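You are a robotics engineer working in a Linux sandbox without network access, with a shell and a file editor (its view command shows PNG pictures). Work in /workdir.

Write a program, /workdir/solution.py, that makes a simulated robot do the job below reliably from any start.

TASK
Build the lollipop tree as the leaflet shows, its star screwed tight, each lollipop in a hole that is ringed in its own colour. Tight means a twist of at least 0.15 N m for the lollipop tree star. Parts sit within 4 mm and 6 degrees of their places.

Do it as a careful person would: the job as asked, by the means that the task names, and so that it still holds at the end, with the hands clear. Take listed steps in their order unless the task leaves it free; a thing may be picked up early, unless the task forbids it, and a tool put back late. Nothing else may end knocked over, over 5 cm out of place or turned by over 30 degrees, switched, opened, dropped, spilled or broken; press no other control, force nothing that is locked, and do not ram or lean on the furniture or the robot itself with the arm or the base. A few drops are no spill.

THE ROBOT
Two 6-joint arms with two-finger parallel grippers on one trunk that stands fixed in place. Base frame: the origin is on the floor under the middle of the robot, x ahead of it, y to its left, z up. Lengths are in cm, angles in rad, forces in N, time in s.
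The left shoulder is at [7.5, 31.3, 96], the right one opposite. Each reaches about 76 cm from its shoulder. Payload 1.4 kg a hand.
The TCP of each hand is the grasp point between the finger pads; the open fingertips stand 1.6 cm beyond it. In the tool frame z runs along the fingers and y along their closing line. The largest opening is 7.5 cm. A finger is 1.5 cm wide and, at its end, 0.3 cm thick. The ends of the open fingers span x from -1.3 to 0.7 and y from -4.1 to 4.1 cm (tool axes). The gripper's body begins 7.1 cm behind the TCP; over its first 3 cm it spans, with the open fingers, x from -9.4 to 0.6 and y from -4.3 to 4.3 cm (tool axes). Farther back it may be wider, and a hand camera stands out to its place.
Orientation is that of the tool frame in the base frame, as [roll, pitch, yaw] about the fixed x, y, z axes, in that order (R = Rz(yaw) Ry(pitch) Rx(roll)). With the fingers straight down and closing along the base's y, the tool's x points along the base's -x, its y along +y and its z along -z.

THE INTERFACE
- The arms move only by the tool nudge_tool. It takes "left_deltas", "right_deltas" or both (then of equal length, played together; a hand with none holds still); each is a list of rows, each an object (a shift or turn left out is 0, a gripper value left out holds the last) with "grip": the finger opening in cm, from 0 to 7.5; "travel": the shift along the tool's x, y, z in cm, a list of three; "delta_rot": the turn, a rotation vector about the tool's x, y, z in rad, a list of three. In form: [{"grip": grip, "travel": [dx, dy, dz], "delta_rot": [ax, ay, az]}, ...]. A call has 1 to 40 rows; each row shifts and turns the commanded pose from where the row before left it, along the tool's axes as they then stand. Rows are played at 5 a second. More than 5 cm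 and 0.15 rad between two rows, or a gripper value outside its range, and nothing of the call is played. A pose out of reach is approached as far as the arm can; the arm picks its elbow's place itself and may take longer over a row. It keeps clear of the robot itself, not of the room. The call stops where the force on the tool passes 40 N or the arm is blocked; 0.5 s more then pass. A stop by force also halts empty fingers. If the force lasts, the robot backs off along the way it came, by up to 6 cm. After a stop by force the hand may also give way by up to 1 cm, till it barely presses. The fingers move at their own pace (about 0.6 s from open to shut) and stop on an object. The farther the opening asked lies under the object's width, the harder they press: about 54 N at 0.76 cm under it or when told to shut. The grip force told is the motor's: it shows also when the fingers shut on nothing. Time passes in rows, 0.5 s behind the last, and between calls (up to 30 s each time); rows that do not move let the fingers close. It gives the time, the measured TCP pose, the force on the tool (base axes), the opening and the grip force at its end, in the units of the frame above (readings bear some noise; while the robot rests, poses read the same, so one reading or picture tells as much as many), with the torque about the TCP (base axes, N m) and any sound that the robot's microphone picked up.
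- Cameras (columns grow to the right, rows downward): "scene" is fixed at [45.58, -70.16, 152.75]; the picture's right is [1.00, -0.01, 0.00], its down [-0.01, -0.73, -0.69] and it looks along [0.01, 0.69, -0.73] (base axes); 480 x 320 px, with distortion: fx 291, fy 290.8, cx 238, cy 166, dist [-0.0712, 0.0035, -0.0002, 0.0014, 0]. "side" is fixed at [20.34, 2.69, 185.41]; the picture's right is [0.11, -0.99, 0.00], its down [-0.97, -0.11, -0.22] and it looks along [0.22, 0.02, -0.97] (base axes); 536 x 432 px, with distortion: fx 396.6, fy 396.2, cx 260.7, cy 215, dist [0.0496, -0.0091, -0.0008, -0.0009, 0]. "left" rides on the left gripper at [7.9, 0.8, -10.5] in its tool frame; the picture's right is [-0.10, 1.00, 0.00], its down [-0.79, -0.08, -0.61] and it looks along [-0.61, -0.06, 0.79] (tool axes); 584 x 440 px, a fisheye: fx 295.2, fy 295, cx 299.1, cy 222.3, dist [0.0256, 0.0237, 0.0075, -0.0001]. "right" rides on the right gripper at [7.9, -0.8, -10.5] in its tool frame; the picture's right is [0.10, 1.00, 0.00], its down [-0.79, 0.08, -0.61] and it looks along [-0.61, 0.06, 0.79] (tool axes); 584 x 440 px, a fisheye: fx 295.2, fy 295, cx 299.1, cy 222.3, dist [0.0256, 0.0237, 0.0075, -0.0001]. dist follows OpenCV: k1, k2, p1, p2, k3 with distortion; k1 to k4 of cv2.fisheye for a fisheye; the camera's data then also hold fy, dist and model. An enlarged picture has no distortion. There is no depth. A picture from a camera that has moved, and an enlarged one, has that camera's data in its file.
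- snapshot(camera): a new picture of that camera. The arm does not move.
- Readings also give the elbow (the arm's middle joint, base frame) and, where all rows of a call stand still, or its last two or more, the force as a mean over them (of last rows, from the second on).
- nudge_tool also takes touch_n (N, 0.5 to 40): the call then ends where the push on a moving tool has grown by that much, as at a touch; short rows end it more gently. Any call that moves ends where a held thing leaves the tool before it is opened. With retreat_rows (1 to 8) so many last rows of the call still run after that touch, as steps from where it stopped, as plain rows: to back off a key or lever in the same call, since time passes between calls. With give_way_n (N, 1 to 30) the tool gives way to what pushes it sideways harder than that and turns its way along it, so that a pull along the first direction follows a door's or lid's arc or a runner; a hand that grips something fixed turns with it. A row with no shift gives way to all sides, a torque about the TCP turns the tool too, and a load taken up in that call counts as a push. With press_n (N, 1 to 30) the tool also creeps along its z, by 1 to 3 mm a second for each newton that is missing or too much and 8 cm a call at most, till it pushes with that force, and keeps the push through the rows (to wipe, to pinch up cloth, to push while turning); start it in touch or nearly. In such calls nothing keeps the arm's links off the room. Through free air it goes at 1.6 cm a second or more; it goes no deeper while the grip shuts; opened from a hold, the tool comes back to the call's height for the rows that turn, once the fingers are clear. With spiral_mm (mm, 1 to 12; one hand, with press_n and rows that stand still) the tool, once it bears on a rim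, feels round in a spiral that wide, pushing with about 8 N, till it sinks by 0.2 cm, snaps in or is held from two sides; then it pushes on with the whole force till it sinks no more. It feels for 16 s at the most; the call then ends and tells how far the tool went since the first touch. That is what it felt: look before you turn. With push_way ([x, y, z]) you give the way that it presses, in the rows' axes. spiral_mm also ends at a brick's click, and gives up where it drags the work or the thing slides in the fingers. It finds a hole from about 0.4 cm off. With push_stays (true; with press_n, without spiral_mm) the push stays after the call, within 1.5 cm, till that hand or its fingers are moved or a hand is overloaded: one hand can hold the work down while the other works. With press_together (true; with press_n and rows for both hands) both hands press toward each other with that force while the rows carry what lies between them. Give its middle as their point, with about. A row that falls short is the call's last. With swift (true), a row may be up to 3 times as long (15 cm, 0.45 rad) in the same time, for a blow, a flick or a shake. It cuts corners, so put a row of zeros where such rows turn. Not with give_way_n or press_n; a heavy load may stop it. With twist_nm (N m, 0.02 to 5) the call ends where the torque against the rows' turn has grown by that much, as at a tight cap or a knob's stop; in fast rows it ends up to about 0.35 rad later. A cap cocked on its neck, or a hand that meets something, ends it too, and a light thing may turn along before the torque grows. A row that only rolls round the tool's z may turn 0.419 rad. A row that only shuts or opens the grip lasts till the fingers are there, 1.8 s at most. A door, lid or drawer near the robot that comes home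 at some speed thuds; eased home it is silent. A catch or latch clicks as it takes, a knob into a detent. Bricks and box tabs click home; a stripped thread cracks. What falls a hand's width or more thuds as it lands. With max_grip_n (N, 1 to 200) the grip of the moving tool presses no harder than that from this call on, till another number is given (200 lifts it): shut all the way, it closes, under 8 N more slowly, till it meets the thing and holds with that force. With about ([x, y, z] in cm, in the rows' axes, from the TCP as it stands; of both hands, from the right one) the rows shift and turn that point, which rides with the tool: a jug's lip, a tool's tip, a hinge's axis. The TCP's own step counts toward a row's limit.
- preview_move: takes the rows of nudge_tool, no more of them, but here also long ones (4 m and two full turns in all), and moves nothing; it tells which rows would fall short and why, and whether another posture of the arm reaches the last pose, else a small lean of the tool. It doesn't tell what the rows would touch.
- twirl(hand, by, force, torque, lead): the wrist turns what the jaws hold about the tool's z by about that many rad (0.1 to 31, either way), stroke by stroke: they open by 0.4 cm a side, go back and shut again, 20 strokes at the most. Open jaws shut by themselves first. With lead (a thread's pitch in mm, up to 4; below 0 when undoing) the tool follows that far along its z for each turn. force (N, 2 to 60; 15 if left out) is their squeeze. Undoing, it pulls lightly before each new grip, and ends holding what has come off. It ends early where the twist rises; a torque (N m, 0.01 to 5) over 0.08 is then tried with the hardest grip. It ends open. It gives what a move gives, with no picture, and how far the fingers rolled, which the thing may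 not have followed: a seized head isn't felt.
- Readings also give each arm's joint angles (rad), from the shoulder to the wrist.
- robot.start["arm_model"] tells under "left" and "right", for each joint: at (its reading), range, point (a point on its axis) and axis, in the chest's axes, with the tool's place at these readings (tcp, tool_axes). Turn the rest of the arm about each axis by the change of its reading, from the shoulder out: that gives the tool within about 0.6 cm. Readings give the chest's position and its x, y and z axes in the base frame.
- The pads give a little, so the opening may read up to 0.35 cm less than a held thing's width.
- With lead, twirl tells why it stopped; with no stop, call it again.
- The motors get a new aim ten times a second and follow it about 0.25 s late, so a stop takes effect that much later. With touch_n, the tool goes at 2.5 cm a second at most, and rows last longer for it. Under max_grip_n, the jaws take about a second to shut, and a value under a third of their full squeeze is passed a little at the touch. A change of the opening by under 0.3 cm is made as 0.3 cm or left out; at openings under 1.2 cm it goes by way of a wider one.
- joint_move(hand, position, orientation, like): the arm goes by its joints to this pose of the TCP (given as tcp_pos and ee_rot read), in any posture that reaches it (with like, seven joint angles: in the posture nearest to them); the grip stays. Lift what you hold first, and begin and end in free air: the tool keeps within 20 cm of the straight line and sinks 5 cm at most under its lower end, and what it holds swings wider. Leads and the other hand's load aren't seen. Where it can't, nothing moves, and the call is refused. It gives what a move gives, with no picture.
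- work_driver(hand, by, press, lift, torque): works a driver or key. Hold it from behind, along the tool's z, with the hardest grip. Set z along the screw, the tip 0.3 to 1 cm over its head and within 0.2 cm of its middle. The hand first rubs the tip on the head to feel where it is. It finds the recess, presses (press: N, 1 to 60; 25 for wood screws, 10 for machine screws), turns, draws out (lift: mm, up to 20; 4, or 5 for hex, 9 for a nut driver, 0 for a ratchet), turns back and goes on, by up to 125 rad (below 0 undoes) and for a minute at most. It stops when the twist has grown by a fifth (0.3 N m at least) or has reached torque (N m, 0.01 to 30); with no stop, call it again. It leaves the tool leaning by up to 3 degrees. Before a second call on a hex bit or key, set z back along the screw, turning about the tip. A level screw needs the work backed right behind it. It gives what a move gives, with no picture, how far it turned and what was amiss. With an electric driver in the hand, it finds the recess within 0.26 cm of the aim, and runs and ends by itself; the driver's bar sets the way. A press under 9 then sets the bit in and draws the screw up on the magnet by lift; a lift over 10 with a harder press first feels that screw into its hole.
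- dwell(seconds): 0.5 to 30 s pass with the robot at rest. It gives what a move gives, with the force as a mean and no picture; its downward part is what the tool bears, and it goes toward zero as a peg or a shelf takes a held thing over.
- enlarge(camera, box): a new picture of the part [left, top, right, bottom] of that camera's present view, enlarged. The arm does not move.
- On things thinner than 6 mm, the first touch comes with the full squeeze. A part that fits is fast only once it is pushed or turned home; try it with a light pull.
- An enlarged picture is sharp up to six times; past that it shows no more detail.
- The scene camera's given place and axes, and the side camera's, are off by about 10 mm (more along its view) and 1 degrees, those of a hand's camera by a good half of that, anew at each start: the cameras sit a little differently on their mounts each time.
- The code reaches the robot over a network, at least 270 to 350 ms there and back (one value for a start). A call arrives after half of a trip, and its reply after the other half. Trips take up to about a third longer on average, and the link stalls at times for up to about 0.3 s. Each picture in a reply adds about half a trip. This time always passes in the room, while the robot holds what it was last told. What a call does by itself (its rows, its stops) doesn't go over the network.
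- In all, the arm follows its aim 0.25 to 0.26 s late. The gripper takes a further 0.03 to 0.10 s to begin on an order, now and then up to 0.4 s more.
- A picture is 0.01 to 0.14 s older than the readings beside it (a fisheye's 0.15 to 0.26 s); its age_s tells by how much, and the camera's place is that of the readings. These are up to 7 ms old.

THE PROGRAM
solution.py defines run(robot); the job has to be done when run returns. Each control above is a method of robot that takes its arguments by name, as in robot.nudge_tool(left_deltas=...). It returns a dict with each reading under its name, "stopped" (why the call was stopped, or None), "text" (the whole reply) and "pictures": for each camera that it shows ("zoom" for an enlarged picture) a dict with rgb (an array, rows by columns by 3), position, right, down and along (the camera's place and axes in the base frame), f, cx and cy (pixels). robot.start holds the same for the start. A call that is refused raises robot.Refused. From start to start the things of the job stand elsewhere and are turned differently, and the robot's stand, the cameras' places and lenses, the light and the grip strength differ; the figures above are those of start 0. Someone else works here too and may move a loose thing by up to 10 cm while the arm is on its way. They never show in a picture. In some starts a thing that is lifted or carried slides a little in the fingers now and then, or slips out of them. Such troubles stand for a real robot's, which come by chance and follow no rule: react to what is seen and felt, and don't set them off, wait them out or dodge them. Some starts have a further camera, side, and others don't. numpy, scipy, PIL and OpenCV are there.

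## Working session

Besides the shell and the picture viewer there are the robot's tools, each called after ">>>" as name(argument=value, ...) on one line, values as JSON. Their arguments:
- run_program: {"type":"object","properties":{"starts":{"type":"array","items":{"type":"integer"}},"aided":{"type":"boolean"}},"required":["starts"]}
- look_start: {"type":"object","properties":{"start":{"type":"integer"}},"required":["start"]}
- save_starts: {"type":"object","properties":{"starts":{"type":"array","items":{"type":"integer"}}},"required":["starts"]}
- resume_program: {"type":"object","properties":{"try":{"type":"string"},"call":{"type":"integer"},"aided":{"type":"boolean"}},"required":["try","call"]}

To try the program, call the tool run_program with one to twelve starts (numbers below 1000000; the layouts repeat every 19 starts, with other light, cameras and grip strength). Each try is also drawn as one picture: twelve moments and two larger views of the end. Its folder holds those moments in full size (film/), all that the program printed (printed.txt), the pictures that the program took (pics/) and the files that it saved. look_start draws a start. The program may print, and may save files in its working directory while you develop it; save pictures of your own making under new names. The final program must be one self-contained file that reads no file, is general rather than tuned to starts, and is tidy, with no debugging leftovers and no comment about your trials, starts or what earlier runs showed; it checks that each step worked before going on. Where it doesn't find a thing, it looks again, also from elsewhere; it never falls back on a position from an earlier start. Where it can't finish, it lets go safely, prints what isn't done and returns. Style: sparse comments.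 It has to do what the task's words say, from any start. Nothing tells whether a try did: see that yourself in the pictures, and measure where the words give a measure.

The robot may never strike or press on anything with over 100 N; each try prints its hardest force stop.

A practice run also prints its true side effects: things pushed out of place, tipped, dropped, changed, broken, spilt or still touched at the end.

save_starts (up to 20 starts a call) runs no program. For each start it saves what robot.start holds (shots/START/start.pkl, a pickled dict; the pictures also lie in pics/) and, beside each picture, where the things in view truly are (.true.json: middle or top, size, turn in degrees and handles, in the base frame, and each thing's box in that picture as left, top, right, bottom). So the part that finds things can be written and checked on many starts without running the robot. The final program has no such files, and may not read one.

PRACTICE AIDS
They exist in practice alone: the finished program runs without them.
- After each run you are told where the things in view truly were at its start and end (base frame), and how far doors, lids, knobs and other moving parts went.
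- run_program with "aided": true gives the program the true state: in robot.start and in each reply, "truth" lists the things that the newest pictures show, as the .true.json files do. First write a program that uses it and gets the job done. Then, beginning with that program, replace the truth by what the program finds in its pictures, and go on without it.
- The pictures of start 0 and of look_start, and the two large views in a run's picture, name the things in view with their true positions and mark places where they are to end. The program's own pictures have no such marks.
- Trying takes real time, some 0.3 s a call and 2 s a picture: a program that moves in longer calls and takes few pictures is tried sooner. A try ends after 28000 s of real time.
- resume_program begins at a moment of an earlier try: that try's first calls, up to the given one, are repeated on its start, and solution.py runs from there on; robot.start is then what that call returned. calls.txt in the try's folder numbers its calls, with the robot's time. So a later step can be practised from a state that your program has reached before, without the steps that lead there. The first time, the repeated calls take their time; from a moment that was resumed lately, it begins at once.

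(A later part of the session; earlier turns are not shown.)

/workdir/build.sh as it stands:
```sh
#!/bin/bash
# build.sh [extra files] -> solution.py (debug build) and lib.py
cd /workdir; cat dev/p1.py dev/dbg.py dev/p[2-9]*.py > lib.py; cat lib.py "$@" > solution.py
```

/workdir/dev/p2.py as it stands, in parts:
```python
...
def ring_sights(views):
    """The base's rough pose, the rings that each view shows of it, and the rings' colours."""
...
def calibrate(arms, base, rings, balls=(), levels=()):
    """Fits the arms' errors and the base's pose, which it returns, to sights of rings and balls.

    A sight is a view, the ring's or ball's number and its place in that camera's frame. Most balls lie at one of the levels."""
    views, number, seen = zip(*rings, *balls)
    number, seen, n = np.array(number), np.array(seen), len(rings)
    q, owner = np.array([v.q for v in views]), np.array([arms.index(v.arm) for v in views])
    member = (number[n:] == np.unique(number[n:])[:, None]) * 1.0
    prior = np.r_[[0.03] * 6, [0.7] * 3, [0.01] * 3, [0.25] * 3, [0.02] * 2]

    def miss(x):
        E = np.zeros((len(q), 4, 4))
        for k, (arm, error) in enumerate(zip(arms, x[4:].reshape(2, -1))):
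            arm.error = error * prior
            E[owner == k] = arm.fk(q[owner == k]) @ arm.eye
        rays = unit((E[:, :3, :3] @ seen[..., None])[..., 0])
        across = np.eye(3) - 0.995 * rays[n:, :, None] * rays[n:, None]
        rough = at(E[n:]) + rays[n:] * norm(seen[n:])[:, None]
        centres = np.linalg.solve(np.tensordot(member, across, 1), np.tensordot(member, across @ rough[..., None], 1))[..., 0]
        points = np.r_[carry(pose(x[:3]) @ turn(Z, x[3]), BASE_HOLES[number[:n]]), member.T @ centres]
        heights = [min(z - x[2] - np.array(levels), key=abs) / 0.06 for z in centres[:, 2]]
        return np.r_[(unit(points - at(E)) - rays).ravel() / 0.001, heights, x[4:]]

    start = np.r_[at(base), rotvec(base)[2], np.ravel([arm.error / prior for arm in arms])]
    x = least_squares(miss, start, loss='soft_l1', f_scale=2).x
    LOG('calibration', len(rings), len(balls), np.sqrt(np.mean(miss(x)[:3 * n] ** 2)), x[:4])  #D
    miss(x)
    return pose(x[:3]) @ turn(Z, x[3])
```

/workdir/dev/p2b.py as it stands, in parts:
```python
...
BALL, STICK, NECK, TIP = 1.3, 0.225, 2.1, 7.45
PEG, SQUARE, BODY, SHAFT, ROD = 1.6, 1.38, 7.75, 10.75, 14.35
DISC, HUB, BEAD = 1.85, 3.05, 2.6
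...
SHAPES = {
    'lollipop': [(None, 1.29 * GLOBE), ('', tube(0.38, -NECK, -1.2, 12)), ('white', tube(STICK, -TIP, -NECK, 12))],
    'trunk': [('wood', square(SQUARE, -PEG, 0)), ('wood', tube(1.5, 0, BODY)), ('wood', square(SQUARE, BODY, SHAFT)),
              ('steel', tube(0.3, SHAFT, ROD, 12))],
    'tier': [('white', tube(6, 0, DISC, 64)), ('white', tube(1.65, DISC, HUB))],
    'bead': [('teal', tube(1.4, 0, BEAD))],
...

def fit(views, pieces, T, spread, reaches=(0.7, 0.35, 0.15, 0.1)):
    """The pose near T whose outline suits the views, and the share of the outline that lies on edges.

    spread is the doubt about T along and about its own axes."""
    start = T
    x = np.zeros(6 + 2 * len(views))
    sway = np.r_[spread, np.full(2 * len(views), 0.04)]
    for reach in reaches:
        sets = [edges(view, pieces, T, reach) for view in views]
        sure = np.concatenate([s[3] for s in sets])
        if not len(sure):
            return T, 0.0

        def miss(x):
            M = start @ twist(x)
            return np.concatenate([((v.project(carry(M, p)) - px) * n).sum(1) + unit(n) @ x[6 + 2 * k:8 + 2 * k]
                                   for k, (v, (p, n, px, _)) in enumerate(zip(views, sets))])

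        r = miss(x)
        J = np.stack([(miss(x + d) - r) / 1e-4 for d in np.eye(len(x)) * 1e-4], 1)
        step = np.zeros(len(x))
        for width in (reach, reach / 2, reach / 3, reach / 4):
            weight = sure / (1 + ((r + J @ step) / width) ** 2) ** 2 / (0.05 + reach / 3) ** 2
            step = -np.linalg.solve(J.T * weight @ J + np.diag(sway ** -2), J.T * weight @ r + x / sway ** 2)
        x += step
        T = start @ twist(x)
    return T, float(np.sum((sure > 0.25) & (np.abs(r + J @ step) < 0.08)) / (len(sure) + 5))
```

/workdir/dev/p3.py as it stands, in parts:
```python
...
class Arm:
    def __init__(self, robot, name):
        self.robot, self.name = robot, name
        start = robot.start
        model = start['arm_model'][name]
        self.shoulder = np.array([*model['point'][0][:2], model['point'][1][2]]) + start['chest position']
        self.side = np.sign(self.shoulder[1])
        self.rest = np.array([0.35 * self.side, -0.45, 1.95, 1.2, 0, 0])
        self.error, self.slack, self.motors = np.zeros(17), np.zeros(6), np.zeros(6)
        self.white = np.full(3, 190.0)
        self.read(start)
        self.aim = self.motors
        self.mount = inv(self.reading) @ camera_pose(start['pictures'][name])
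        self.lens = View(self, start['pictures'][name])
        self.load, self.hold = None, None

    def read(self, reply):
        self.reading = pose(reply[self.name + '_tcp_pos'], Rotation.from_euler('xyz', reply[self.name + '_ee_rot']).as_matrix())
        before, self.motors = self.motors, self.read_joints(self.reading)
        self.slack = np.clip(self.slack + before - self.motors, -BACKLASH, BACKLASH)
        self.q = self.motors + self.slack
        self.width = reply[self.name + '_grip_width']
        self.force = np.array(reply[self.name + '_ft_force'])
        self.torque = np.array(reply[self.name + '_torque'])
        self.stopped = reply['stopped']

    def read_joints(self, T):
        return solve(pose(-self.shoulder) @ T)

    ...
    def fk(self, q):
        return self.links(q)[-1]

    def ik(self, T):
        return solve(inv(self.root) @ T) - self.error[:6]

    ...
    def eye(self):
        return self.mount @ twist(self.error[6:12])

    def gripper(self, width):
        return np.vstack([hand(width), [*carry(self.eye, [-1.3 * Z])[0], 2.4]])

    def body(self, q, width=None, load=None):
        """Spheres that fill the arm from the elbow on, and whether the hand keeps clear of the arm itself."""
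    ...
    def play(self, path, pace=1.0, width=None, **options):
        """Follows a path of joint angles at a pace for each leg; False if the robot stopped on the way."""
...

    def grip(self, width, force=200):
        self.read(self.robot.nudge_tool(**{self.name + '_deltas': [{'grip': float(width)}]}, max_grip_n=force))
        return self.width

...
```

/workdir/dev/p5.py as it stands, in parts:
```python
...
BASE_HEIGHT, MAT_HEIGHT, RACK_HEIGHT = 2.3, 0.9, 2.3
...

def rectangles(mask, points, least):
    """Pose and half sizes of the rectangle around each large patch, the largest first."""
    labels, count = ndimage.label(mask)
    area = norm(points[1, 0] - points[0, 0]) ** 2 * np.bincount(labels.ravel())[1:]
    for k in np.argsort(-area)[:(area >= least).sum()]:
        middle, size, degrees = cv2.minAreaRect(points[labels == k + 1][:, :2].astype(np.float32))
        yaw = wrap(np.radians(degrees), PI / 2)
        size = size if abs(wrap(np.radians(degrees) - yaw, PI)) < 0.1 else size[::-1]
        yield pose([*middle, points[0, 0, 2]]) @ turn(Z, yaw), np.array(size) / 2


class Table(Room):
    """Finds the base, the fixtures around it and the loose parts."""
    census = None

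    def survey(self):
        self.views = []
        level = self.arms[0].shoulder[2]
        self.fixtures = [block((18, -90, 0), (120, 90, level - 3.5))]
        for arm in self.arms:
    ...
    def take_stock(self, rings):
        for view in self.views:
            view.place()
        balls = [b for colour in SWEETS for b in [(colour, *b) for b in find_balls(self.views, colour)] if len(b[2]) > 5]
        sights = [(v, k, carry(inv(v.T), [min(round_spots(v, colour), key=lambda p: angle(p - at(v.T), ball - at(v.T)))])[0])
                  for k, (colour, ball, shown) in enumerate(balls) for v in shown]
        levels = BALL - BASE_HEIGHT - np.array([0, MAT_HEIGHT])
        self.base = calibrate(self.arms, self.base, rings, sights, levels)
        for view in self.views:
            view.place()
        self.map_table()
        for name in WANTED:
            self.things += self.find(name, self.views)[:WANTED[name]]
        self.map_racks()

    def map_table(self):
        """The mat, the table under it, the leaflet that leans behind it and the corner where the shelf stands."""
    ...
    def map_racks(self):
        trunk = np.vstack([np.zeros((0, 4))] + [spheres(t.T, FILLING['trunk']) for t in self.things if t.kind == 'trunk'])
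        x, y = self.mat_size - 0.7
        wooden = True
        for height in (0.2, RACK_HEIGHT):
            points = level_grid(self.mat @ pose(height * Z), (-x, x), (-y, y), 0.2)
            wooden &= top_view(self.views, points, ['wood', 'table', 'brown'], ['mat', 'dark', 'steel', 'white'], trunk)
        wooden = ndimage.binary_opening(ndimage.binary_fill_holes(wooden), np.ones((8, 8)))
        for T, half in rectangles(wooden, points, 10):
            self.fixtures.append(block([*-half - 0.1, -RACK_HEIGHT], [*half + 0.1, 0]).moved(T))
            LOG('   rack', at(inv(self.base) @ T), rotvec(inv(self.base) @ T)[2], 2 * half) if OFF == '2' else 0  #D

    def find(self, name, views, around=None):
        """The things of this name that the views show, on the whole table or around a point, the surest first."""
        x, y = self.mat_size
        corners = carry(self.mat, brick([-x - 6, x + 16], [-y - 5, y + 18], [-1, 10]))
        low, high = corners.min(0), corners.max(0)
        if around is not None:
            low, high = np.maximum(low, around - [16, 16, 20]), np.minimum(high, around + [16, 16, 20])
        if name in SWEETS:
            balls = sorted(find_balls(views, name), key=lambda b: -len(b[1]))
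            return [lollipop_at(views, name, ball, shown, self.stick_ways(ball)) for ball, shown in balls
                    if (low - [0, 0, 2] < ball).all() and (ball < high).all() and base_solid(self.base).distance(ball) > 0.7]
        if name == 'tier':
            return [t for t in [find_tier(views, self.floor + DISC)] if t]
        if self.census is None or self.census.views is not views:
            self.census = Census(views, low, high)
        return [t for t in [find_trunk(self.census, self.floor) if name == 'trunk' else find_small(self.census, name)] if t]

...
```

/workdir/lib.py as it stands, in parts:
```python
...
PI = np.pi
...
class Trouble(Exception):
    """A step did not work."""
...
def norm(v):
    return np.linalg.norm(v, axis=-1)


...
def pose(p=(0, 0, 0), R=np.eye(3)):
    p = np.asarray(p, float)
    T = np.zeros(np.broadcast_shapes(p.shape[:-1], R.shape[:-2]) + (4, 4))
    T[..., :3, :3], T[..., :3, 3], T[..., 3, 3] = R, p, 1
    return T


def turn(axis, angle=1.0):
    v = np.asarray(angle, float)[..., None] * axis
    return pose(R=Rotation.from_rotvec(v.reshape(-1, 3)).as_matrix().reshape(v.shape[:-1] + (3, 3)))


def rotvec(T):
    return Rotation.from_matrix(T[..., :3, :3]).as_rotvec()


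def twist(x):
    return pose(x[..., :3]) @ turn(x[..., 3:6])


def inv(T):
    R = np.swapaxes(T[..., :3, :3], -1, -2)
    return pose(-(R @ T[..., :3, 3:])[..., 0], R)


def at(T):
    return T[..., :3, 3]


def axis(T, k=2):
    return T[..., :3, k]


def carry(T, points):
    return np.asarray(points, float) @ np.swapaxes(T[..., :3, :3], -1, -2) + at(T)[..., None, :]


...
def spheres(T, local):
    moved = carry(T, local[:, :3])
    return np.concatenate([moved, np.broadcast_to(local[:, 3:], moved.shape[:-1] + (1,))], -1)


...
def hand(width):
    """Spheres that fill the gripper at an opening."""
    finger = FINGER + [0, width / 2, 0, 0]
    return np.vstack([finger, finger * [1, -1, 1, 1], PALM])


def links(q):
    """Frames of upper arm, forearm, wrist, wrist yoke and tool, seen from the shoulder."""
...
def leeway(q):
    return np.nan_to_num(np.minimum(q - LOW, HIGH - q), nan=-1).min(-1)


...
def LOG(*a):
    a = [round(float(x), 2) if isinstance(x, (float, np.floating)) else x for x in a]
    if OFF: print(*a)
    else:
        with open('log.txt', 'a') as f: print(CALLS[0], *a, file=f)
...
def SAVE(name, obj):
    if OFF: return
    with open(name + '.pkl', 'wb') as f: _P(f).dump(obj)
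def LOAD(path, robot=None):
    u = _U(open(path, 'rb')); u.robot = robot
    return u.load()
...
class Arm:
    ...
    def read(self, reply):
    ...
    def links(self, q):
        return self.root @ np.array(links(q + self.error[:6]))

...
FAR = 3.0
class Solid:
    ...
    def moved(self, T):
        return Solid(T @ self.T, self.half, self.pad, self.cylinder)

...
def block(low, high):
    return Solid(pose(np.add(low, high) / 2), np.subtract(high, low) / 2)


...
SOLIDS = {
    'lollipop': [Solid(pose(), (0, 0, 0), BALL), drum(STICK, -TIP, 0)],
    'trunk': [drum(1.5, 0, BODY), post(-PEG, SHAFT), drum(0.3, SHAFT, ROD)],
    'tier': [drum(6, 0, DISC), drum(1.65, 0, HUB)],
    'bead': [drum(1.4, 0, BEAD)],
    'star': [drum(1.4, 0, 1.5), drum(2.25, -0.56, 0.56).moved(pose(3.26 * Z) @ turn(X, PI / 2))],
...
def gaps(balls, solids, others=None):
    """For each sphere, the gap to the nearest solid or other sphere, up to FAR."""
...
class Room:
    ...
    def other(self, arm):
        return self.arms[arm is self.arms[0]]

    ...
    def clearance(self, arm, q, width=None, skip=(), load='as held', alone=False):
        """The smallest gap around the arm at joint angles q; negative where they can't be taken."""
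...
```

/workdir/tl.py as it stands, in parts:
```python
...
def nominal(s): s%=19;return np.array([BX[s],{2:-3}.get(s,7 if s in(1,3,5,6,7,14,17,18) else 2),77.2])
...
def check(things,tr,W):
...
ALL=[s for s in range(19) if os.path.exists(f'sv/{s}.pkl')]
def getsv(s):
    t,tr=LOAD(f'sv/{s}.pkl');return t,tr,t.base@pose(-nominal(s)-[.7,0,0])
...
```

```bash
cd /workdir && cat > t.py <<'E'
exec(open('tl.py').read())
np.set_printoptions(precision=1)
o=LOAD('runs/017_start3/out.pkl');a0,m0=o[0][2],o[0][3]
for tag,c,a,m,f in o:
    print(tag[:8],round(c),round((a-a0)[0]*1e3),(m-a)*1e3 if tag[0]!='s' else (m-a0)*1e3,(at(links(m)[-1])-at(links(a)[-1]))*10 if tag[0]!='s' else '')
o=LOAD('runs/017_start4/out.pkl')
for tag,c,a,m,f in o[-16:]: print(tag[:8],(m-a)*1e3,(at(links(m)[-1])-at(links(a)[-1]))*10)
E
python t.py | sed 's/  */ /g'
```

```text
go 2 0 [ 3.3 -8.5 7. 3. 1.9 -3.9] [-2.1 2.2 0.6]
dwell 4 0 [ 0.7 -6.4 3.7 4.2 -1. -2.8] [-1.9 0.5 0.8]
dwell 6 0 [ 0.7 -6.4 3.7 4.2 -1. -2.8] [-1.9 0.5 0.8]
dwell 8 0 [ 0.7 -7.6 5.8 1.4 -0.9 -2.8] [-1.8 0.5 0.9]
dwell 11 0 [ 0.7 -7.6 5.8 1.4 -0.9 -2.8] [-1.8 0.5 0.9]
dwell 14 0 [ 0.5 -7.2 4.9 1.9 -0.8 -2.9] [-1.7 0.4 1. ]
step0.00 15 1 [ 0.5 -6.6 4.9 1.3 1.2 -2.9] 
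step0.00 16 2 [ 3.8 -6.5 5.6 0.5 -0.9 -0.4] 
step0.00 17 3 [2.8 2.2 0.9 7.6 1.4 0.2] 
step0.00 18 4 [ 2.5 2.2 1.7 4.7 1.6 -0. ] 
step0.00 19 5 [3.1 2.8 5.6 2.2 1.2 0.4] 
step0.00 20 6 [2. 3.1 7.2 2.5 6.9 1.8] 
step0.00 22 5 [1.4 2.1 7.8 3.8 6.7 2.1] 
step0.00 22 4 [2.8 4.4 0.5 4.7 5.5 2.5] 
step0.00 24 3 [ 1.7 5.1 -3.8 8.5 4.9 3.2] 
step0.00 25 2 [ 2.4 3.9 -2.3 7. 0.4 1.4] 
step0.00 26 1 [ 0.1 5.1 -6.1 7.6 2.3 0.5] 
step0.00 27 0 [ 2.5 4.7 -3.7 -1.3 0.5 1.6] 
step0.00 28 -1 [-0.5 4.6 -5.5 3.5 1.1 0.9] 
step0.00 29 -2 [-2.2 1.6 -1.5 -5.5 0.9 -1.1] 
step0.00 30 -3 [-1.9 1.8 -4.5 -2.7 0.6 -0.8] 
step0.00 31 -4 [ -2.6 3.4 -12. 3.1 -6.2 0.1] 
step0.00 32 -5 [-3.6 -0.3 -9. -5.3 -6.7 -1.2] 
step0.00 33 -6 [-6.1 -0.7 -7.3 -6.6 -7.1 -3.1] 
step0.00 34 -5 [-4.7 0.4 -8.4 -4.6 -7.4 -2.8] 
step0.00 35 -4 [-6. -3.3 -3.2 -4. -7.9 -2.3] 
step0.00 36 -3 [-6.2 -4.8 0.5 -5.2 -6.5 -4. ] 
step0.00 37 -2 [-2.4 -3.7 1.6 -5.6 -8.3 -1.9] 
step0.00 38 -1 [-2.3 -3. 3.2 -3.7 -3.4 0.4] 
step0.00 39 0 [-4.3 -4.1 5.6 -6.9 -3.4 0.4] 
step0.00 40 3 [-0.8 -1.7 8.1 -1.8 -1.7 2.9] 
step0.00 41 6 [4.6 2.5 3. 8.1 0.2 3.9] 
step0.00 42 9 [ 5.6 4.6 12.2 5.8 3.5 10.7] 
step0.00 43 6 [ 4.3 5.1 1.4 12. 3. 8.9] 
step0.00 44 3 [ 1.5 6.2 -0.1 4.5 4.2 7.7] 
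step0.00 45 0 [ 0.3 3.7 -3.1 1. 1.4 5.3] 
step0.00 46 -3 [-0.3 2.4 -6.2 4.3 -2.9 -0.5] 
step0.00 48 -6 [-5.4 -3.8 -4.5 -4.3 -7. -5.6] 
step0.00 49 -9 [-7. -5.7 -8.5 -2.5 -7.8 -6.7] 
step0.00 50 -6 [-4.2 -5.3 -5.2 -8.1 -6.2 -6.1] 
step0.00 51 -3 [-3.3 -4.5 1.2 -6.2 -2.1 -5.6] 
step0.00 52 0 [-2.2 -2.6 -1.6 0.8 -1.5 -1.9] 
dither 55 3 [-0.3 2. -1.6 -3.8 -3.5 -3. ] [ 1. -1.1 0.2]
dither 59 -6 [-1.7 -1.6 -3.2 2.4 -2. 1.7] [-0.1 -1. 1.6]
dither 62 -8 [ -0.8 1.9 -12.4 8.9 -2.9 4.1] [ 0.8 -0.9 2.7]
dither 66 -9 [-4.4 -1.8 -0.1 2.4 2. -4.4] [-0.9 -1.7 0.5]
dither 69 -28 [-3.3 -0.1 -0.1 -2.9 -2.1 0.8] [ 0.2 -1.9 0.5]
dither 73 20 [ 3.4 -2.1 3.8 -4.3 -7.1 1.9] [ 0.1 0.4 -0. ]
dither 76 -6 [-1.4 -4.2 8.2 -2.8 -2.9 -1.3] [-1.6 -0.8 -0.9]
dither 80 -2 [-1.9 -2.4 -3.5 5.3 0.2 -1.6] [-0.6 -0.8 1.7]
down 84 4 [-2.2 2.3 -4. 8.7 -1. 1.7] [-1.1 -0.9 -0.5]
down 88 2 [-0.2 -1.7 -1.3 4.9 -2.5 3.3] [-0.9 -0.2 0.6]
down 92 -5 [-0.1 -4.8 -1.1 5.8 -4.7 4.9] [-1.3 -0.4 1.8]
down 96 -7 [ 0.7 0. -3.5 5.4 -3.7 4.8] [-0.4 -0. 0.6]
down 100 1 [-3.5 -1.1 -4.7 7.8 0.9 0.8] [-0.9 -1.2 1.3]
down 104 -1 [-4.7 -0.8 -4.7 5.6 3. 0.7] [-0.5 -1.5 1.4]
down 108 3 [-1.5 -7.2 1.3 5.9 1.6 2.3] [-1.8 0.1 1.9]
down 112 6 [-4.1 -5.5 -4.7 5.2 2.7 1.2] [-0.5 -1.2 3.5]
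dither [-1.6 1.8 -2.3 4.1 -1.6 2.7] [-0.5 -0.8 -0.4]
dither [-1.1 0.1 0.9 -1.3 -0.2 -1.7] [-0.1 -0.6 -0.2]
dither [ 1.2 -4.1 4.2 -3.7 -1.6 0.3] [-0.2 0.3 0.6]
dither [-0.3 -2.2 4. -3.4 2.6 -5.1] [-0.2 0.1 -0.2]
dither [-2.3 2. 0.1 1.8 1.7 -3.9] [-0.5 -0.8 -1.1]
dither [ 0.1 -3.4 4.2 2.8 0.2 -2.2] [-1.6 0.3 -0.4]
dither [-2.6 -2.6 3.9 -1.8 5.6 -0.6] [-0.6 -0.1 -0.1]
dither [ 1. -2.9 2.3 0.1 0.5 -3.2] [-0.5 0.5 0.4]
down [-3.5 -7.2 -1.7 5. 4.3 -0.6] [-1.1 -0.7 3.2]
down [ 0.5 -2.3 -0.1 4.4 0.3 3.8] [-0.9 0.6 0.5]
down [ 1.8 -8.3 1.5 3.8 -0.4 4.9] [-1.2 1.2 2.6]
down [ 0.3 -4.3 1.6 2.7 0.5 3.7] [-1. 0.6 0.9]
down [-1.2 -3.4 -0.5 3.9 2.7 1.1] [-0.8 0.2 1.2]
down [-2.1 -5.7 1.6 4.1 2. 1.9] [-1.5 -0.2 1.3]
down [ -2. -10.5 0.9 5.7 5.3 0.5] [-1.7 0.4 3.5]
down [-3. -9. 4. 3. 4.9 -0.3] [-1.9 -0.1 2. ]
```

```bash
cd /workdir
python - <<'E'
s=open('dev/p5.py').read()
a=s.index('def rectangles');b=s.index('class Table')
s=s[:a]+'''def rectangles(mask, points, least):
    """Pose and half sizes of the rectangle that most of each large patch's rim follows, the largest first."""
    labels, _ = ndimage.label(mask)
    step = norm(points[1, 0] - points[0, 0])
    area = step ** 2 * np.bincount(labels.ravel())[1:]
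    for k in np.argsort(-area)[:(area >= least).sum()]:
        patch = ndimage.binary_fill_holes(labels == k + 1)
        rim = points[patch & ~ndimage.binary_erosion(patch)]
        middle = np.median(points[patch], axis=0)
        half = [step * np.percentile(n[n > 0], 60) / 2 for n in (patch.sum(0), patch.sum(1))]
        place = lambda x: pose(middle + [*x[:2], 0]) @ turn(Z, x[2] / 20)
        x = np.r_[0, 0, 0, half]
        for scale in (1.5, 0.25):
            x = least_squares(lambda x: np.r_[(np.abs(carry(inv(place(x)), rim))[:, :2] - x[3:]).max(1), 0.03 * x[:3]], x, loss='cauchy', f_scale=scale).x
        yield place(x), x[3:] + step / 2


'''+s[b:]
s=s.replace("""        levels = BALL - BASE_HEIGHT - np.array([0, MAT_HEIGHT])
        self.base = calibrate(self.arms, self.base, rings, sights, levels)
""","""        self.map_table()
        inset = np.array([(self.mat_size - np.abs(carry(inv(self.mat), [ball])[0, :2])).min() for _, ball, _ in balls])
        levels = np.where(np.abs(inset) > 0.7, BALL - BASE_HEIGHT - MAT_HEIGHT * (inset < 0), 99)
        self.base = calibrate(self.arms, self.base, rings, sights, levels)
""")
s=s.replace("['wood', 'table', 'brown'], ['mat', 'dark', 'steel', 'white']","['wood', 'table', 'brown'], ['mat', 'dark', 'steel', 'white', 'yellow']")
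s=s.replace("""            self.fixtures.append(block([*-half - 0.1, -RACK_HEIGHT], [*half + 0.1, 0]).moved(T))
""","""            self.fixtures.append(block([*-half, -RACK_HEIGHT], [*half, 0]).moved(T))
""")
s=s.replace("for T, half in rectangles(wooden, points, 10):","for T, half in rectangles(wooden, points, 17):")
open('dev/p5.py','w').write(s)
s=open('dev/p2.py').read()
s=s.replace("""        heights = [min(z - x[2] - np.array(levels), key=abs) / 0.06 for z in centres[:, 2]]
""","""        heights = 12 * np.tanh((centres[:, 2] - x[2] - levels) / 0.8)
""").replace("Most balls lie at one of the levels.","Most balls lie at their level over the base.")
open('dev/p2.py','w').write(s)

s=open('dev/p2b.py').read()
s=s.replace("def fit(views, pieces, T, spread, reaches=(0.7, 0.35, 0.15, 0.1)):","def fit(views, pieces, T, spread, reaches=(0.7, 0.35, 0.15, 0.1), pivot=np.eye(4)):")
s=s.replace('''spread is the doubt about T along and about its own axes."""
    start = T
''','''spread is the doubt about T along and about the axes of the pivot, a frame fixed in the shape."""
    start, back = T @ pivot, inv(pivot)
''').replace("M = start @ twist(x)\n","M = start @ twist(x) @ back\n").replace("        T = start @ twist(x)\n    return T, float","        T = start @ twist(x) @ back\n    return T, float")
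open('dev/p2b.py','w').write(s)

s=open('dev/p3.py').read()
s=s.replace("""        self.white = np.full(3, 190.0)
""","""        self.white = np.full(3, 190.0)
        self.load, self.hold, self.grasp = None, None, None
""").replace("""        self.load, self.hold = None, None
""","")
s=s.replace("""        self.stopped = reply['stopped']
""","""        self.stopped = reply['stopped']
        if self.load:
            self.load.T = self.T @ inv(self.hold)
""")
s=s.replace("""    def grip(self, width, force=200):
""","""    def slide(self, T, speed=4.0, **options):
        \"\"\"Leads the tool in a straight line to a pose, at a speed in cm/s.\"\"\"
        start = self.fk(self.aim)
        way, swing = at(T) - at(start), rotvec(T @ inv(start))
        share = np.linspace(0, 1, int(max(norm(way), 15 * norm(swing)) / (0.2 * speed)) + 2)[1:, None]
        path = self.ik(pose(at(start) + share * way) @ turn(share * swing) @ pose(R=start[:3, :3]))
        if leeway(path).min() < -0.02:
            raise Trouble(f'the {self.name} arm cannot go straight on')
        return self.play(list(path), **options)

    def settle(self, T, point, within, tries=6):
        \"\"\"Corrects the aim till a point of the tool is near its place in pose T; gives the offset between aim and T.\"\"\"
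        for _ in range(tries):
            off = (carry(T, [point]) - carry(self.T, [point]))[0]
            if norm(off * [1, 1, 0.6]) < within:
                break
            self.slide(pose(0.6 * off * min(1, 0.6 / norm(off))) @ self.fk(self.aim))
        return pose(at(self.fk(self.aim)) - at(T))

    def grip(self, width, force=200):
""")
open('dev/p3.py','w').write(s)
E
cat > dev/p6.py <<'E'


# ---------------------------------------------------------------- choosing grasps

BACK = 6.0
NEVER = 1e3


class Grasp:
    """A tool pose in a part's frame that closes on the part's axis at a height, slanted from that axis.

    bother counts against taking the part this way and finish against setting it in place this way."""

    def __init__(self, zone, width, height, slant, depth, roll=0, across=-0.3, bother=0.0, finish=NEVER):
        self.zone, self.width, self.bother, self.finish = zone, width, bother, finish
        self.point = np.array([across, 0, depth])
        self.G = pose(height * Z) @ turn(Z, np.radians(roll)) @ turn(Y, PI - np.radians(slant)) @ pose(-self.point)


def grasps_of(kind):
    steep = [s * sign for s in range(45, 136, 15) for sign in (1, -1)]
    if kind == 'lollipop':
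        for slant, depth in itertools.product(range(-120, 121, 10), (0.4, 0.85)):
            yield Grasp('ball', 2.56, 0, slant, depth, bother=depth, finish=((slant - 25) / 25) ** 2 if 0 <= slant <= 50 else NEVER)
        for height, slant, depth in itertools.product((3.2, 4.2, 5.2, 6.2), steep, (0.6, 0.95)):
            yield Grasp('stick', 2 * STICK, -height, slant, depth, bother=2 * depth - 1 + 0.2 * abs(height - 4.2) + abs(abs(slant) - 90) / 60)
    if kind == 'trunk':
        for slant in range(-100, 101, 10):
            yield Grasp('shaft', SQUARE, 9.4, slant, 0.3, finish=((slant - 35) / 30) ** 2 if 0 <= slant <= 70 else NEVER)
        for height, slant, roll, depth in itertools.product((2.5, 4), steep, range(0, 90, 15), (0.3, 0.7)):
            yield Grasp('body', 3.0, height, slant, depth, roll, bother=depth + 0.2 * abs(height - 4) + abs(abs(slant) - 90) / 60)
    if kind == 'tier':
        for slant, roll in itertools.product(range(0, 51, 10), range(0, 90, 10)):
            yield Grasp('hub', 3.3, DISC + 0.1 + 0.5 * np.sin(np.radians(slant)), slant, 1.6, roll, 0.1, finish=((slant - 10) / 20) ** 2)
    if kind == 'bead':
        for slant, height in itertools.product(range(-170, 181, 10), (0.9, 1.3, 1.7)):
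            yield Grasp('side', 2.8, height, slant, 0.7, bother=abs(height - 1.5), finish=((slant - 20) / 30) ** 2 if 0 <= slant <= 70 else NEVER)
    if kind == 'star':
        for slant in range(-100, 101, 10):
            yield Grasp('plate', 1.12, 3.3, slant, 0.4, finish=((slant - 20) / 25) ** 2 if 0 <= slant <= 60 else NEVER)
        for slant, roll, depth in itertools.product(steep, range(0, 180, 15), (0.5, 0.9)):
            yield Grasp('hub', 2.8, 0.7, slant, depth, roll, bother=depth + abs(abs(slant) - 90) / 60)


def suits(grasp, kind):
    """Whether the hand gets there without meeting the rest of the part."""
    solids = [s.moved(np.eye(4)) for s in SOLIDS[kind]]
    path = grasp.G @ pose(-np.arange(0.5, BACK)[:, None] * Z)
    return min(gaps(spheres(grasp.G, hand(grasp.width + 0.1)), solids).min(), gaps(spheres(path, hand(grasp.width + 0.6)), solids).min()) > -0.02


GRASPS = {kind: [g for g in grasps_of(kind) if suits(g, kind)] for kind in SHAPES}
SYMMETRY = {'lollipop': 24, 'trunk': 4, 'tier': 4, 'bead': 24, 'star': 2}
RISE = {'lollipop': 3.2, 'trunk': 3.0, 'tier': 8.0, 'bead': 4.8, 'star': 2.2}


def spins(count):
    return turn(Z, np.arange(count) * 2 * PI / count)


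def pinch(gap):
    """The cost of a narrow gap."""
    return np.where(gap > -0.1, 5 * np.exp(-np.maximum(gap, -0.1) / 0.25) + 0.5 * np.exp(-np.abs(gap)), NEVER)


def strain(q):
    """The cost of a posture near the joints' limits or the stretched arm."""
    room = leeway(q)
    return np.where(room > 0.03, 2 * np.exp(-np.abs(room) / 0.08) + 2 * np.exp(-(np.nan_to_num(q[..., 2]) - 0.24).clip(0) / 0.15), NEVER)


class Planner(Table):
    def trial(self, arm, T, stages, skip):
        """The cost of tool poses, each tried in stages: a shift in the room, a step back and an opening."""
        paths = [arm.ik(pose(shift) @ T @ pose(-back * Z)) for shift, back, _ in stages]
        cost = np.max([strain(q) for q in paths], 0)
        gap = np.full(cost.shape, FAR)
        for q, (_, _, width) in zip(paths, stages):
            alive = (cost < NEVER) & (gap > -0.1)
            gap[alive] = np.minimum(gap[alive], self.clearance(arm, q[alive], width, skip, None, alone=True))
        return cost + pinch(gap)

    def settings(self, arm, thing, holds, width, places):
        """Tool poses that set the thing in each place, for each hold and each way round, and their costs."""
        T = np.asarray(places)[:, None, None] @ spins(4 if SYMMETRY[thing.kind] == 4 else 36)[:, None] @ np.asarray(holds)
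        rise, loose = RISE[thing.kind], width + 0.8
        stages = [(0 * Z, back, loose) for back in (0, 1.5, 3, 5)] + [(z * Z, 0, width) for z in (rise / 2, rise)]
        return T, self.trial(arm, T, stages, [thing])

    def outlook(self, thing, places):
        """For each arm and grasp, the cost of getting the thing into a place from there."""
        grasps = GRASPS[thing.kind]
        last = [k for k, g in enumerate(grasps) if g.finish < NEVER]
        costs = {arm: np.full(len(grasps), NEVER) for arm in self.arms}
        for arm in self.arms:
            cost = self.settings(arm, thing, [grasps[k].G for k in last], grasps[last[0]].width, places)[1]
            costs[arm][last] = 1.5 * cost.min((0, 1)) + [grasps[k].finish for k in last]
        zones = np.array([g.zone for g in grasps])
        passing = np.where((zones[:, None] != zones) | (thing.kind == 'bead'), 3.0, NEVER) + [g.bother for g in grasps]
        for arm in self.arms * 2:
            costs[arm] = np.minimum(costs[arm], (passing + costs[self.other(arm)]).min(1))
        return costs

    def best_pick(self, thing, outlook):
        """Cost, arm, grasp, its pose on the thing and the opening for the best way to pick the thing up."""
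        grasps = GRASPS[thing.kind]
        G = spins(SYMMETRY[thing.kind])[:, None] @ np.array([g.G for g in grasps])
        T = thing.T @ G
        widths = np.array([g.width for g in grasps])
        best = (NEVER,)
        for arm, width, spare in itertools.product(self.arms, set(widths), (1.6, 0.8)):
            base = outlook[arm] + [g.bother for g in grasps] + pinch(np.array(spare / 2)) + 0.5 * (1 + axis(T)[..., 2])
            chosen = np.argwhere((widths == width) & (base < best[0]) & (axis(T)[..., 2] < -0.1))
            stages = [(0 * Z, back, width + spare) for back in (0, 1, 2, 3.5)] + [(0 * Z, BACK, 5), (4 * Z, 0, width)]
            if len(chosen):
                cost = base[tuple(chosen.T)] + self.trial(arm, T[tuple(chosen.T)], stages, [thing])
                spin, k = chosen[np.argmin(cost)]
                if cost.min() < best[0]:
                    best = (cost.min(), arm, grasps[k], G[spin, k], width + spare)
        return best

    def best_meeting(self, giver, outlook):
        """The giver's joint angles, and the taker's grasp with its pose on the thing, for handing the load over."""
        thing, taker = giver.load, self.other(giver)
        grasps = GRASPS[thing.kind]
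        G = spins(SYMMETRY[thing.kind])[:, None] @ np.array([g.G for g in grasps])
        cost = np.tile(outlook[taker] + [g.bother for g in grasps], (len(G), 1))
        cost[cost > cost.min() + 2.5] = NEVER
        held = np.vstack([spheres(giver.hold @ pose(-back * Z), giver.gripper(giver.width + 1.2)) for back in (0, 2, 4.5)])
        for width in {g.width for g in grasps}:
            alive = (cost < NEVER) & ([g.width == width for g in grasps])
            gap = np.min([gaps(spheres(G[alive] @ pose(-back * Z), taker.gripper(width + 1.6)), [], held).min(-1) for back in (0, 3)], 0)
            cost[alive] += pinch(gap / 2 - 0.2)
        options = np.argwhere(cost < min(cost.min() + 2.5, NEVER))
        if not len(options):
            raise Trouble(f'the {thing.name} cannot be handed over')

        count = 30000
        spots = carry(self.mat, self.random.uniform([-8, -24, 7], [12, 24, 26], (count, 3)))
        tools = pose(spots, Rotation.from_quat(self.random.normal(size=(count, 4))).as_matrix())
        q = giver.ik(tools)
        keep = np.flatnonzero((strain(q) < 1) & (axis(tools)[:, 2] < 0.3))[:1500]
        keep = keep[self.clearance(giver, q[keep], alone=True) > 2.5]
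        pairs = np.repeat(keep, 60)
        spin, k = options[self.random.integers(len(options), size=len(pairs))].T
        T = tools[pairs] @ inv(giver.hold) @ G[spin, k]
        total = (cost[spin, k] + strain(q[pairs]) + strain(taker.ik(T)) + 0.08 * (spots[pairs, 2] - self.floor)
                 + 0.3 * np.abs(q[pairs] - giver.q).max(1) + 1.0 * (norm(spots[pairs, :2] - self.base[:2, 3]) < 13))
        for n in np.argsort(total)[:min(400, (total < NEVER).sum())]:
            path = taker.ik(T[n] @ pose(-np.array([0, 3, BACK])[:, None] * Z))
            away = giver.ik(tools[pairs[n]] @ pose(-np.array([0, 5])[:, None] * Z))
            if strain(np.r_[path, away]).max() < 1.5 and self.clearance(giver, away, alone=True).min() > 2:
                if self.clearance(taker, path, 5, alone=True).min() > 2 and self.apart(giver, away, taker, path, grasps[k[n]].width + 1.6):
                    return q[pairs[n]], grasps[k[n]], G[spin[n], k[n]]
        raise Trouble(f'the hands find no place to pass the {thing.name}')

    @staticmethod
    def apart(giver, away, taker, path, width):
        first, second = giver.body(away)[0].reshape(-1, 4), taker.body(path, width)[0].reshape(-1, 4)
        gap = cdist(first[:, :3], second[:, :3]) - first[:, 3:] - second[:, 3]
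        return (gap > 0.3 + 0.6 * np.maximum(first[:, 3:], second[:, 3])).all()
E
./build.sh;  cat > t.py <<'E'
exec(open('tl.py').read())
SS=ALL[int(sys.argv[1])::2] if len(sys.argv)<3 else map(int,sys.argv[2:])
for s in SS:
    t,tr,W=getsv(s);t0=time.time()
    t.base,rings,t.ring_colours=ring_sights(t.views)
    OFF=None;LOG=lambda *a:0;t.base=calibrate(t.arms,t.base,rings);t.take_stock(rings)
    W=t.base@pose(-nominal(s)-[.7,0,0])
    R=np.array([np.r_[at(inv(t.base)@f.T)[:2],2*f.half[:2]] for f in sorted(t.fixtures[5:],key=lambda f:round(at(inv(t.base)@f.T)[0]/7)*100+f.T[1,3])])
    print(s,len(t.things),len(t.fixtures),'mat',at(inv(t.base)@t.mat)[:2],t.mat_size,np.abs(R-[[-10.5,18,5,5],[1,-24.5,3,15.4],[1,24.5,3,15.4],[8,-27.5,3,21.4],[8,27.5,3,21.4]]).max(0) if len(R)==5 else R,(at(inv(t.base)@t.fixtures[4].T@pose([-18,0,12.25]))).round(1),t.fixtures[4].half[1].round(1))
    check([x for x in t.things if x.kind!='star' and (x.colour!='pink' or any('pink' in y['name'] and norm(carry(W,[y['centre']])[0]-at(x.T))<4 for y in tr))],tr,W);t.census=None;SAVE(f'st/{s}',(t,tr))
E
cp t.py mkst.py; export OMP_NUM_THREADS=1 OPENBLAS_NUM_THREADS=1; (python t.py 0 > o0.txt &  python t.py 1 > o1.txt; wait); cat o0.txt o1.txt | grep -v 'unmatched \[\]' | sed 's/  */ /g'
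```

```text
0 18 8 mat [-6.38 0.05] [12.9 42.79] [[-10.63 17.91 5.13 5.25]
 [ 1.07 -24.55 2.76 15.59]
 [ 0.99 24.48 2.89 15.55]] [ 6.3 -0.2 -3.2] 9.8
 blue lollipop [58.85 40.38 77.3 ] err [-0.75 0.18 1.1 ] tilt 106 90 q 0.65 
2 18 9 mat [-6.38 0.02] [12.96 42.71] [[-10.58 17.92 5.18 5.16]
 [ 0.99 -24.57 2.83 15.37]
 [ 1.03 24.43 2.84 15.37]
 [ 34.29 -17.21 36. 44.4 ]] [ 6.4 -0.3 -3.2] 9.8
4 18 9 mat [-6.35 -0.05] [12.92 42.72] [[-10.48 18.01 5.19 5.17]
 [ 0.92 -24.47 2.79 15.38]
 [ 0.94 24.53 2.77 15.39]
 [ 34.25 -17.08 36. 44.6 ]] [ 6.4 -0. -3.2] 9.8
6 18 10 mat [-3.54 0.02] [15.79 42.75] [0.06 0.37 0.23 0.32] [ 16.8 -18.7 -3.2] 22.4
8 18 10 mat [-3.51 0.09] [15.72 42.76] [0.09 0.13 0.21 0.12] [ 17.4 -26.2 -3.2] 28.3
10 18 9 mat [-6.34 -0.36] [12.86 42.34] [[-10.58 18.02 5.24 5.28]
 [ 1.06 -24.59 2.89 15.4 ]
 [ 1. 24.61 2.84 15.4 ]
 [ 34.22 -16.66 36. 45.47]] [ 6.3 -0.1 -3.2] 9.8
14 18 10 mat [-3.56 0.01] [15.75 42.77] [0.05 0.17 0.24 0.2 ] [ 19.1 -19.9 -3.2] 22.0
16 18 8 mat [-6.4 0.19] [12.99 42.79] [[-10.61 17.98 5.1 5.15]
 [ 1.03 -24.61 2.89 15.2 ]
 [ 0.99 24.58 2.89 15.57]] [ 6.4 -0. -3.2] 9.7
 green lollipop [ 42.51 -36.79 77.35] err [0.21 0.21 1.15] tilt 103 90 q 0.9 
 green lollipop [ 41.89 -37.38 77.58] err None tilt 21 [] q 0.42 
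 unmatched [('green ball lollipop', [42.4, -41.3, 76.2])]
18 18 10 mat [-3.64 -0. ] [15.68 42.71] [0.04 0.1 0.23 0.31] [ 15.6 -20.6 -3.2] 22.3
1 18 10 mat [-3.61 -0.15] [15.78 42.82] [0.07 0.11 0.22 0.18] [ 18.3 -21.8 -3.2] 24.8
3 18 10 mat [-3.65 -0.17] [15.7 42.81] [0.06 0.14 0.28 0.18] [ 18.7 -23.9 -3.2] 27.5
5 18 10 mat [-3.57 0. ] [15.76 42.68] [0.17 0.17 0.2 0.26] [ 18.5 -20.3 -3.2] 22.4
7 18 8 mat [-6.34 0. ] [12.99 42.86] [[-10.59 18.02 5.19 4.98]
 [ 1.06 -24.53 2.97 15.38]
 [ 0.97 24.66 2.8 15.75]] [ 6.5 -0.2 -3.2] 9.7
9 18 10 mat [-3.61 -0.01] [15.74 42.82] [0.1 0.1 0.33 0.21] [ 15.2 -16.8 -3.2] 22.4
13 18 10 mat [-3.52 0.08] [15.67 42.74] [0.07 0.11 0.38 0.05] [ 15.1 -17.1 -3.2] 22.4
15 18 10 mat [-3.6 -0.19] [15.68 42.77] [0.04 0.06 0.17 0.19] [ 17.2 -19.6 -3.2] 22.3
17 18 10 mat [-3.58 0.03] [15.74 42.83] [0.07 0.11 0.23 0.19] [ 15.2 -17.1 -3.2] 22.4
 green lollipop [ 56.83 -40.47 72.67] err [-2.47 -2.17 0.17] tilt 37 32 q 0.28 
```

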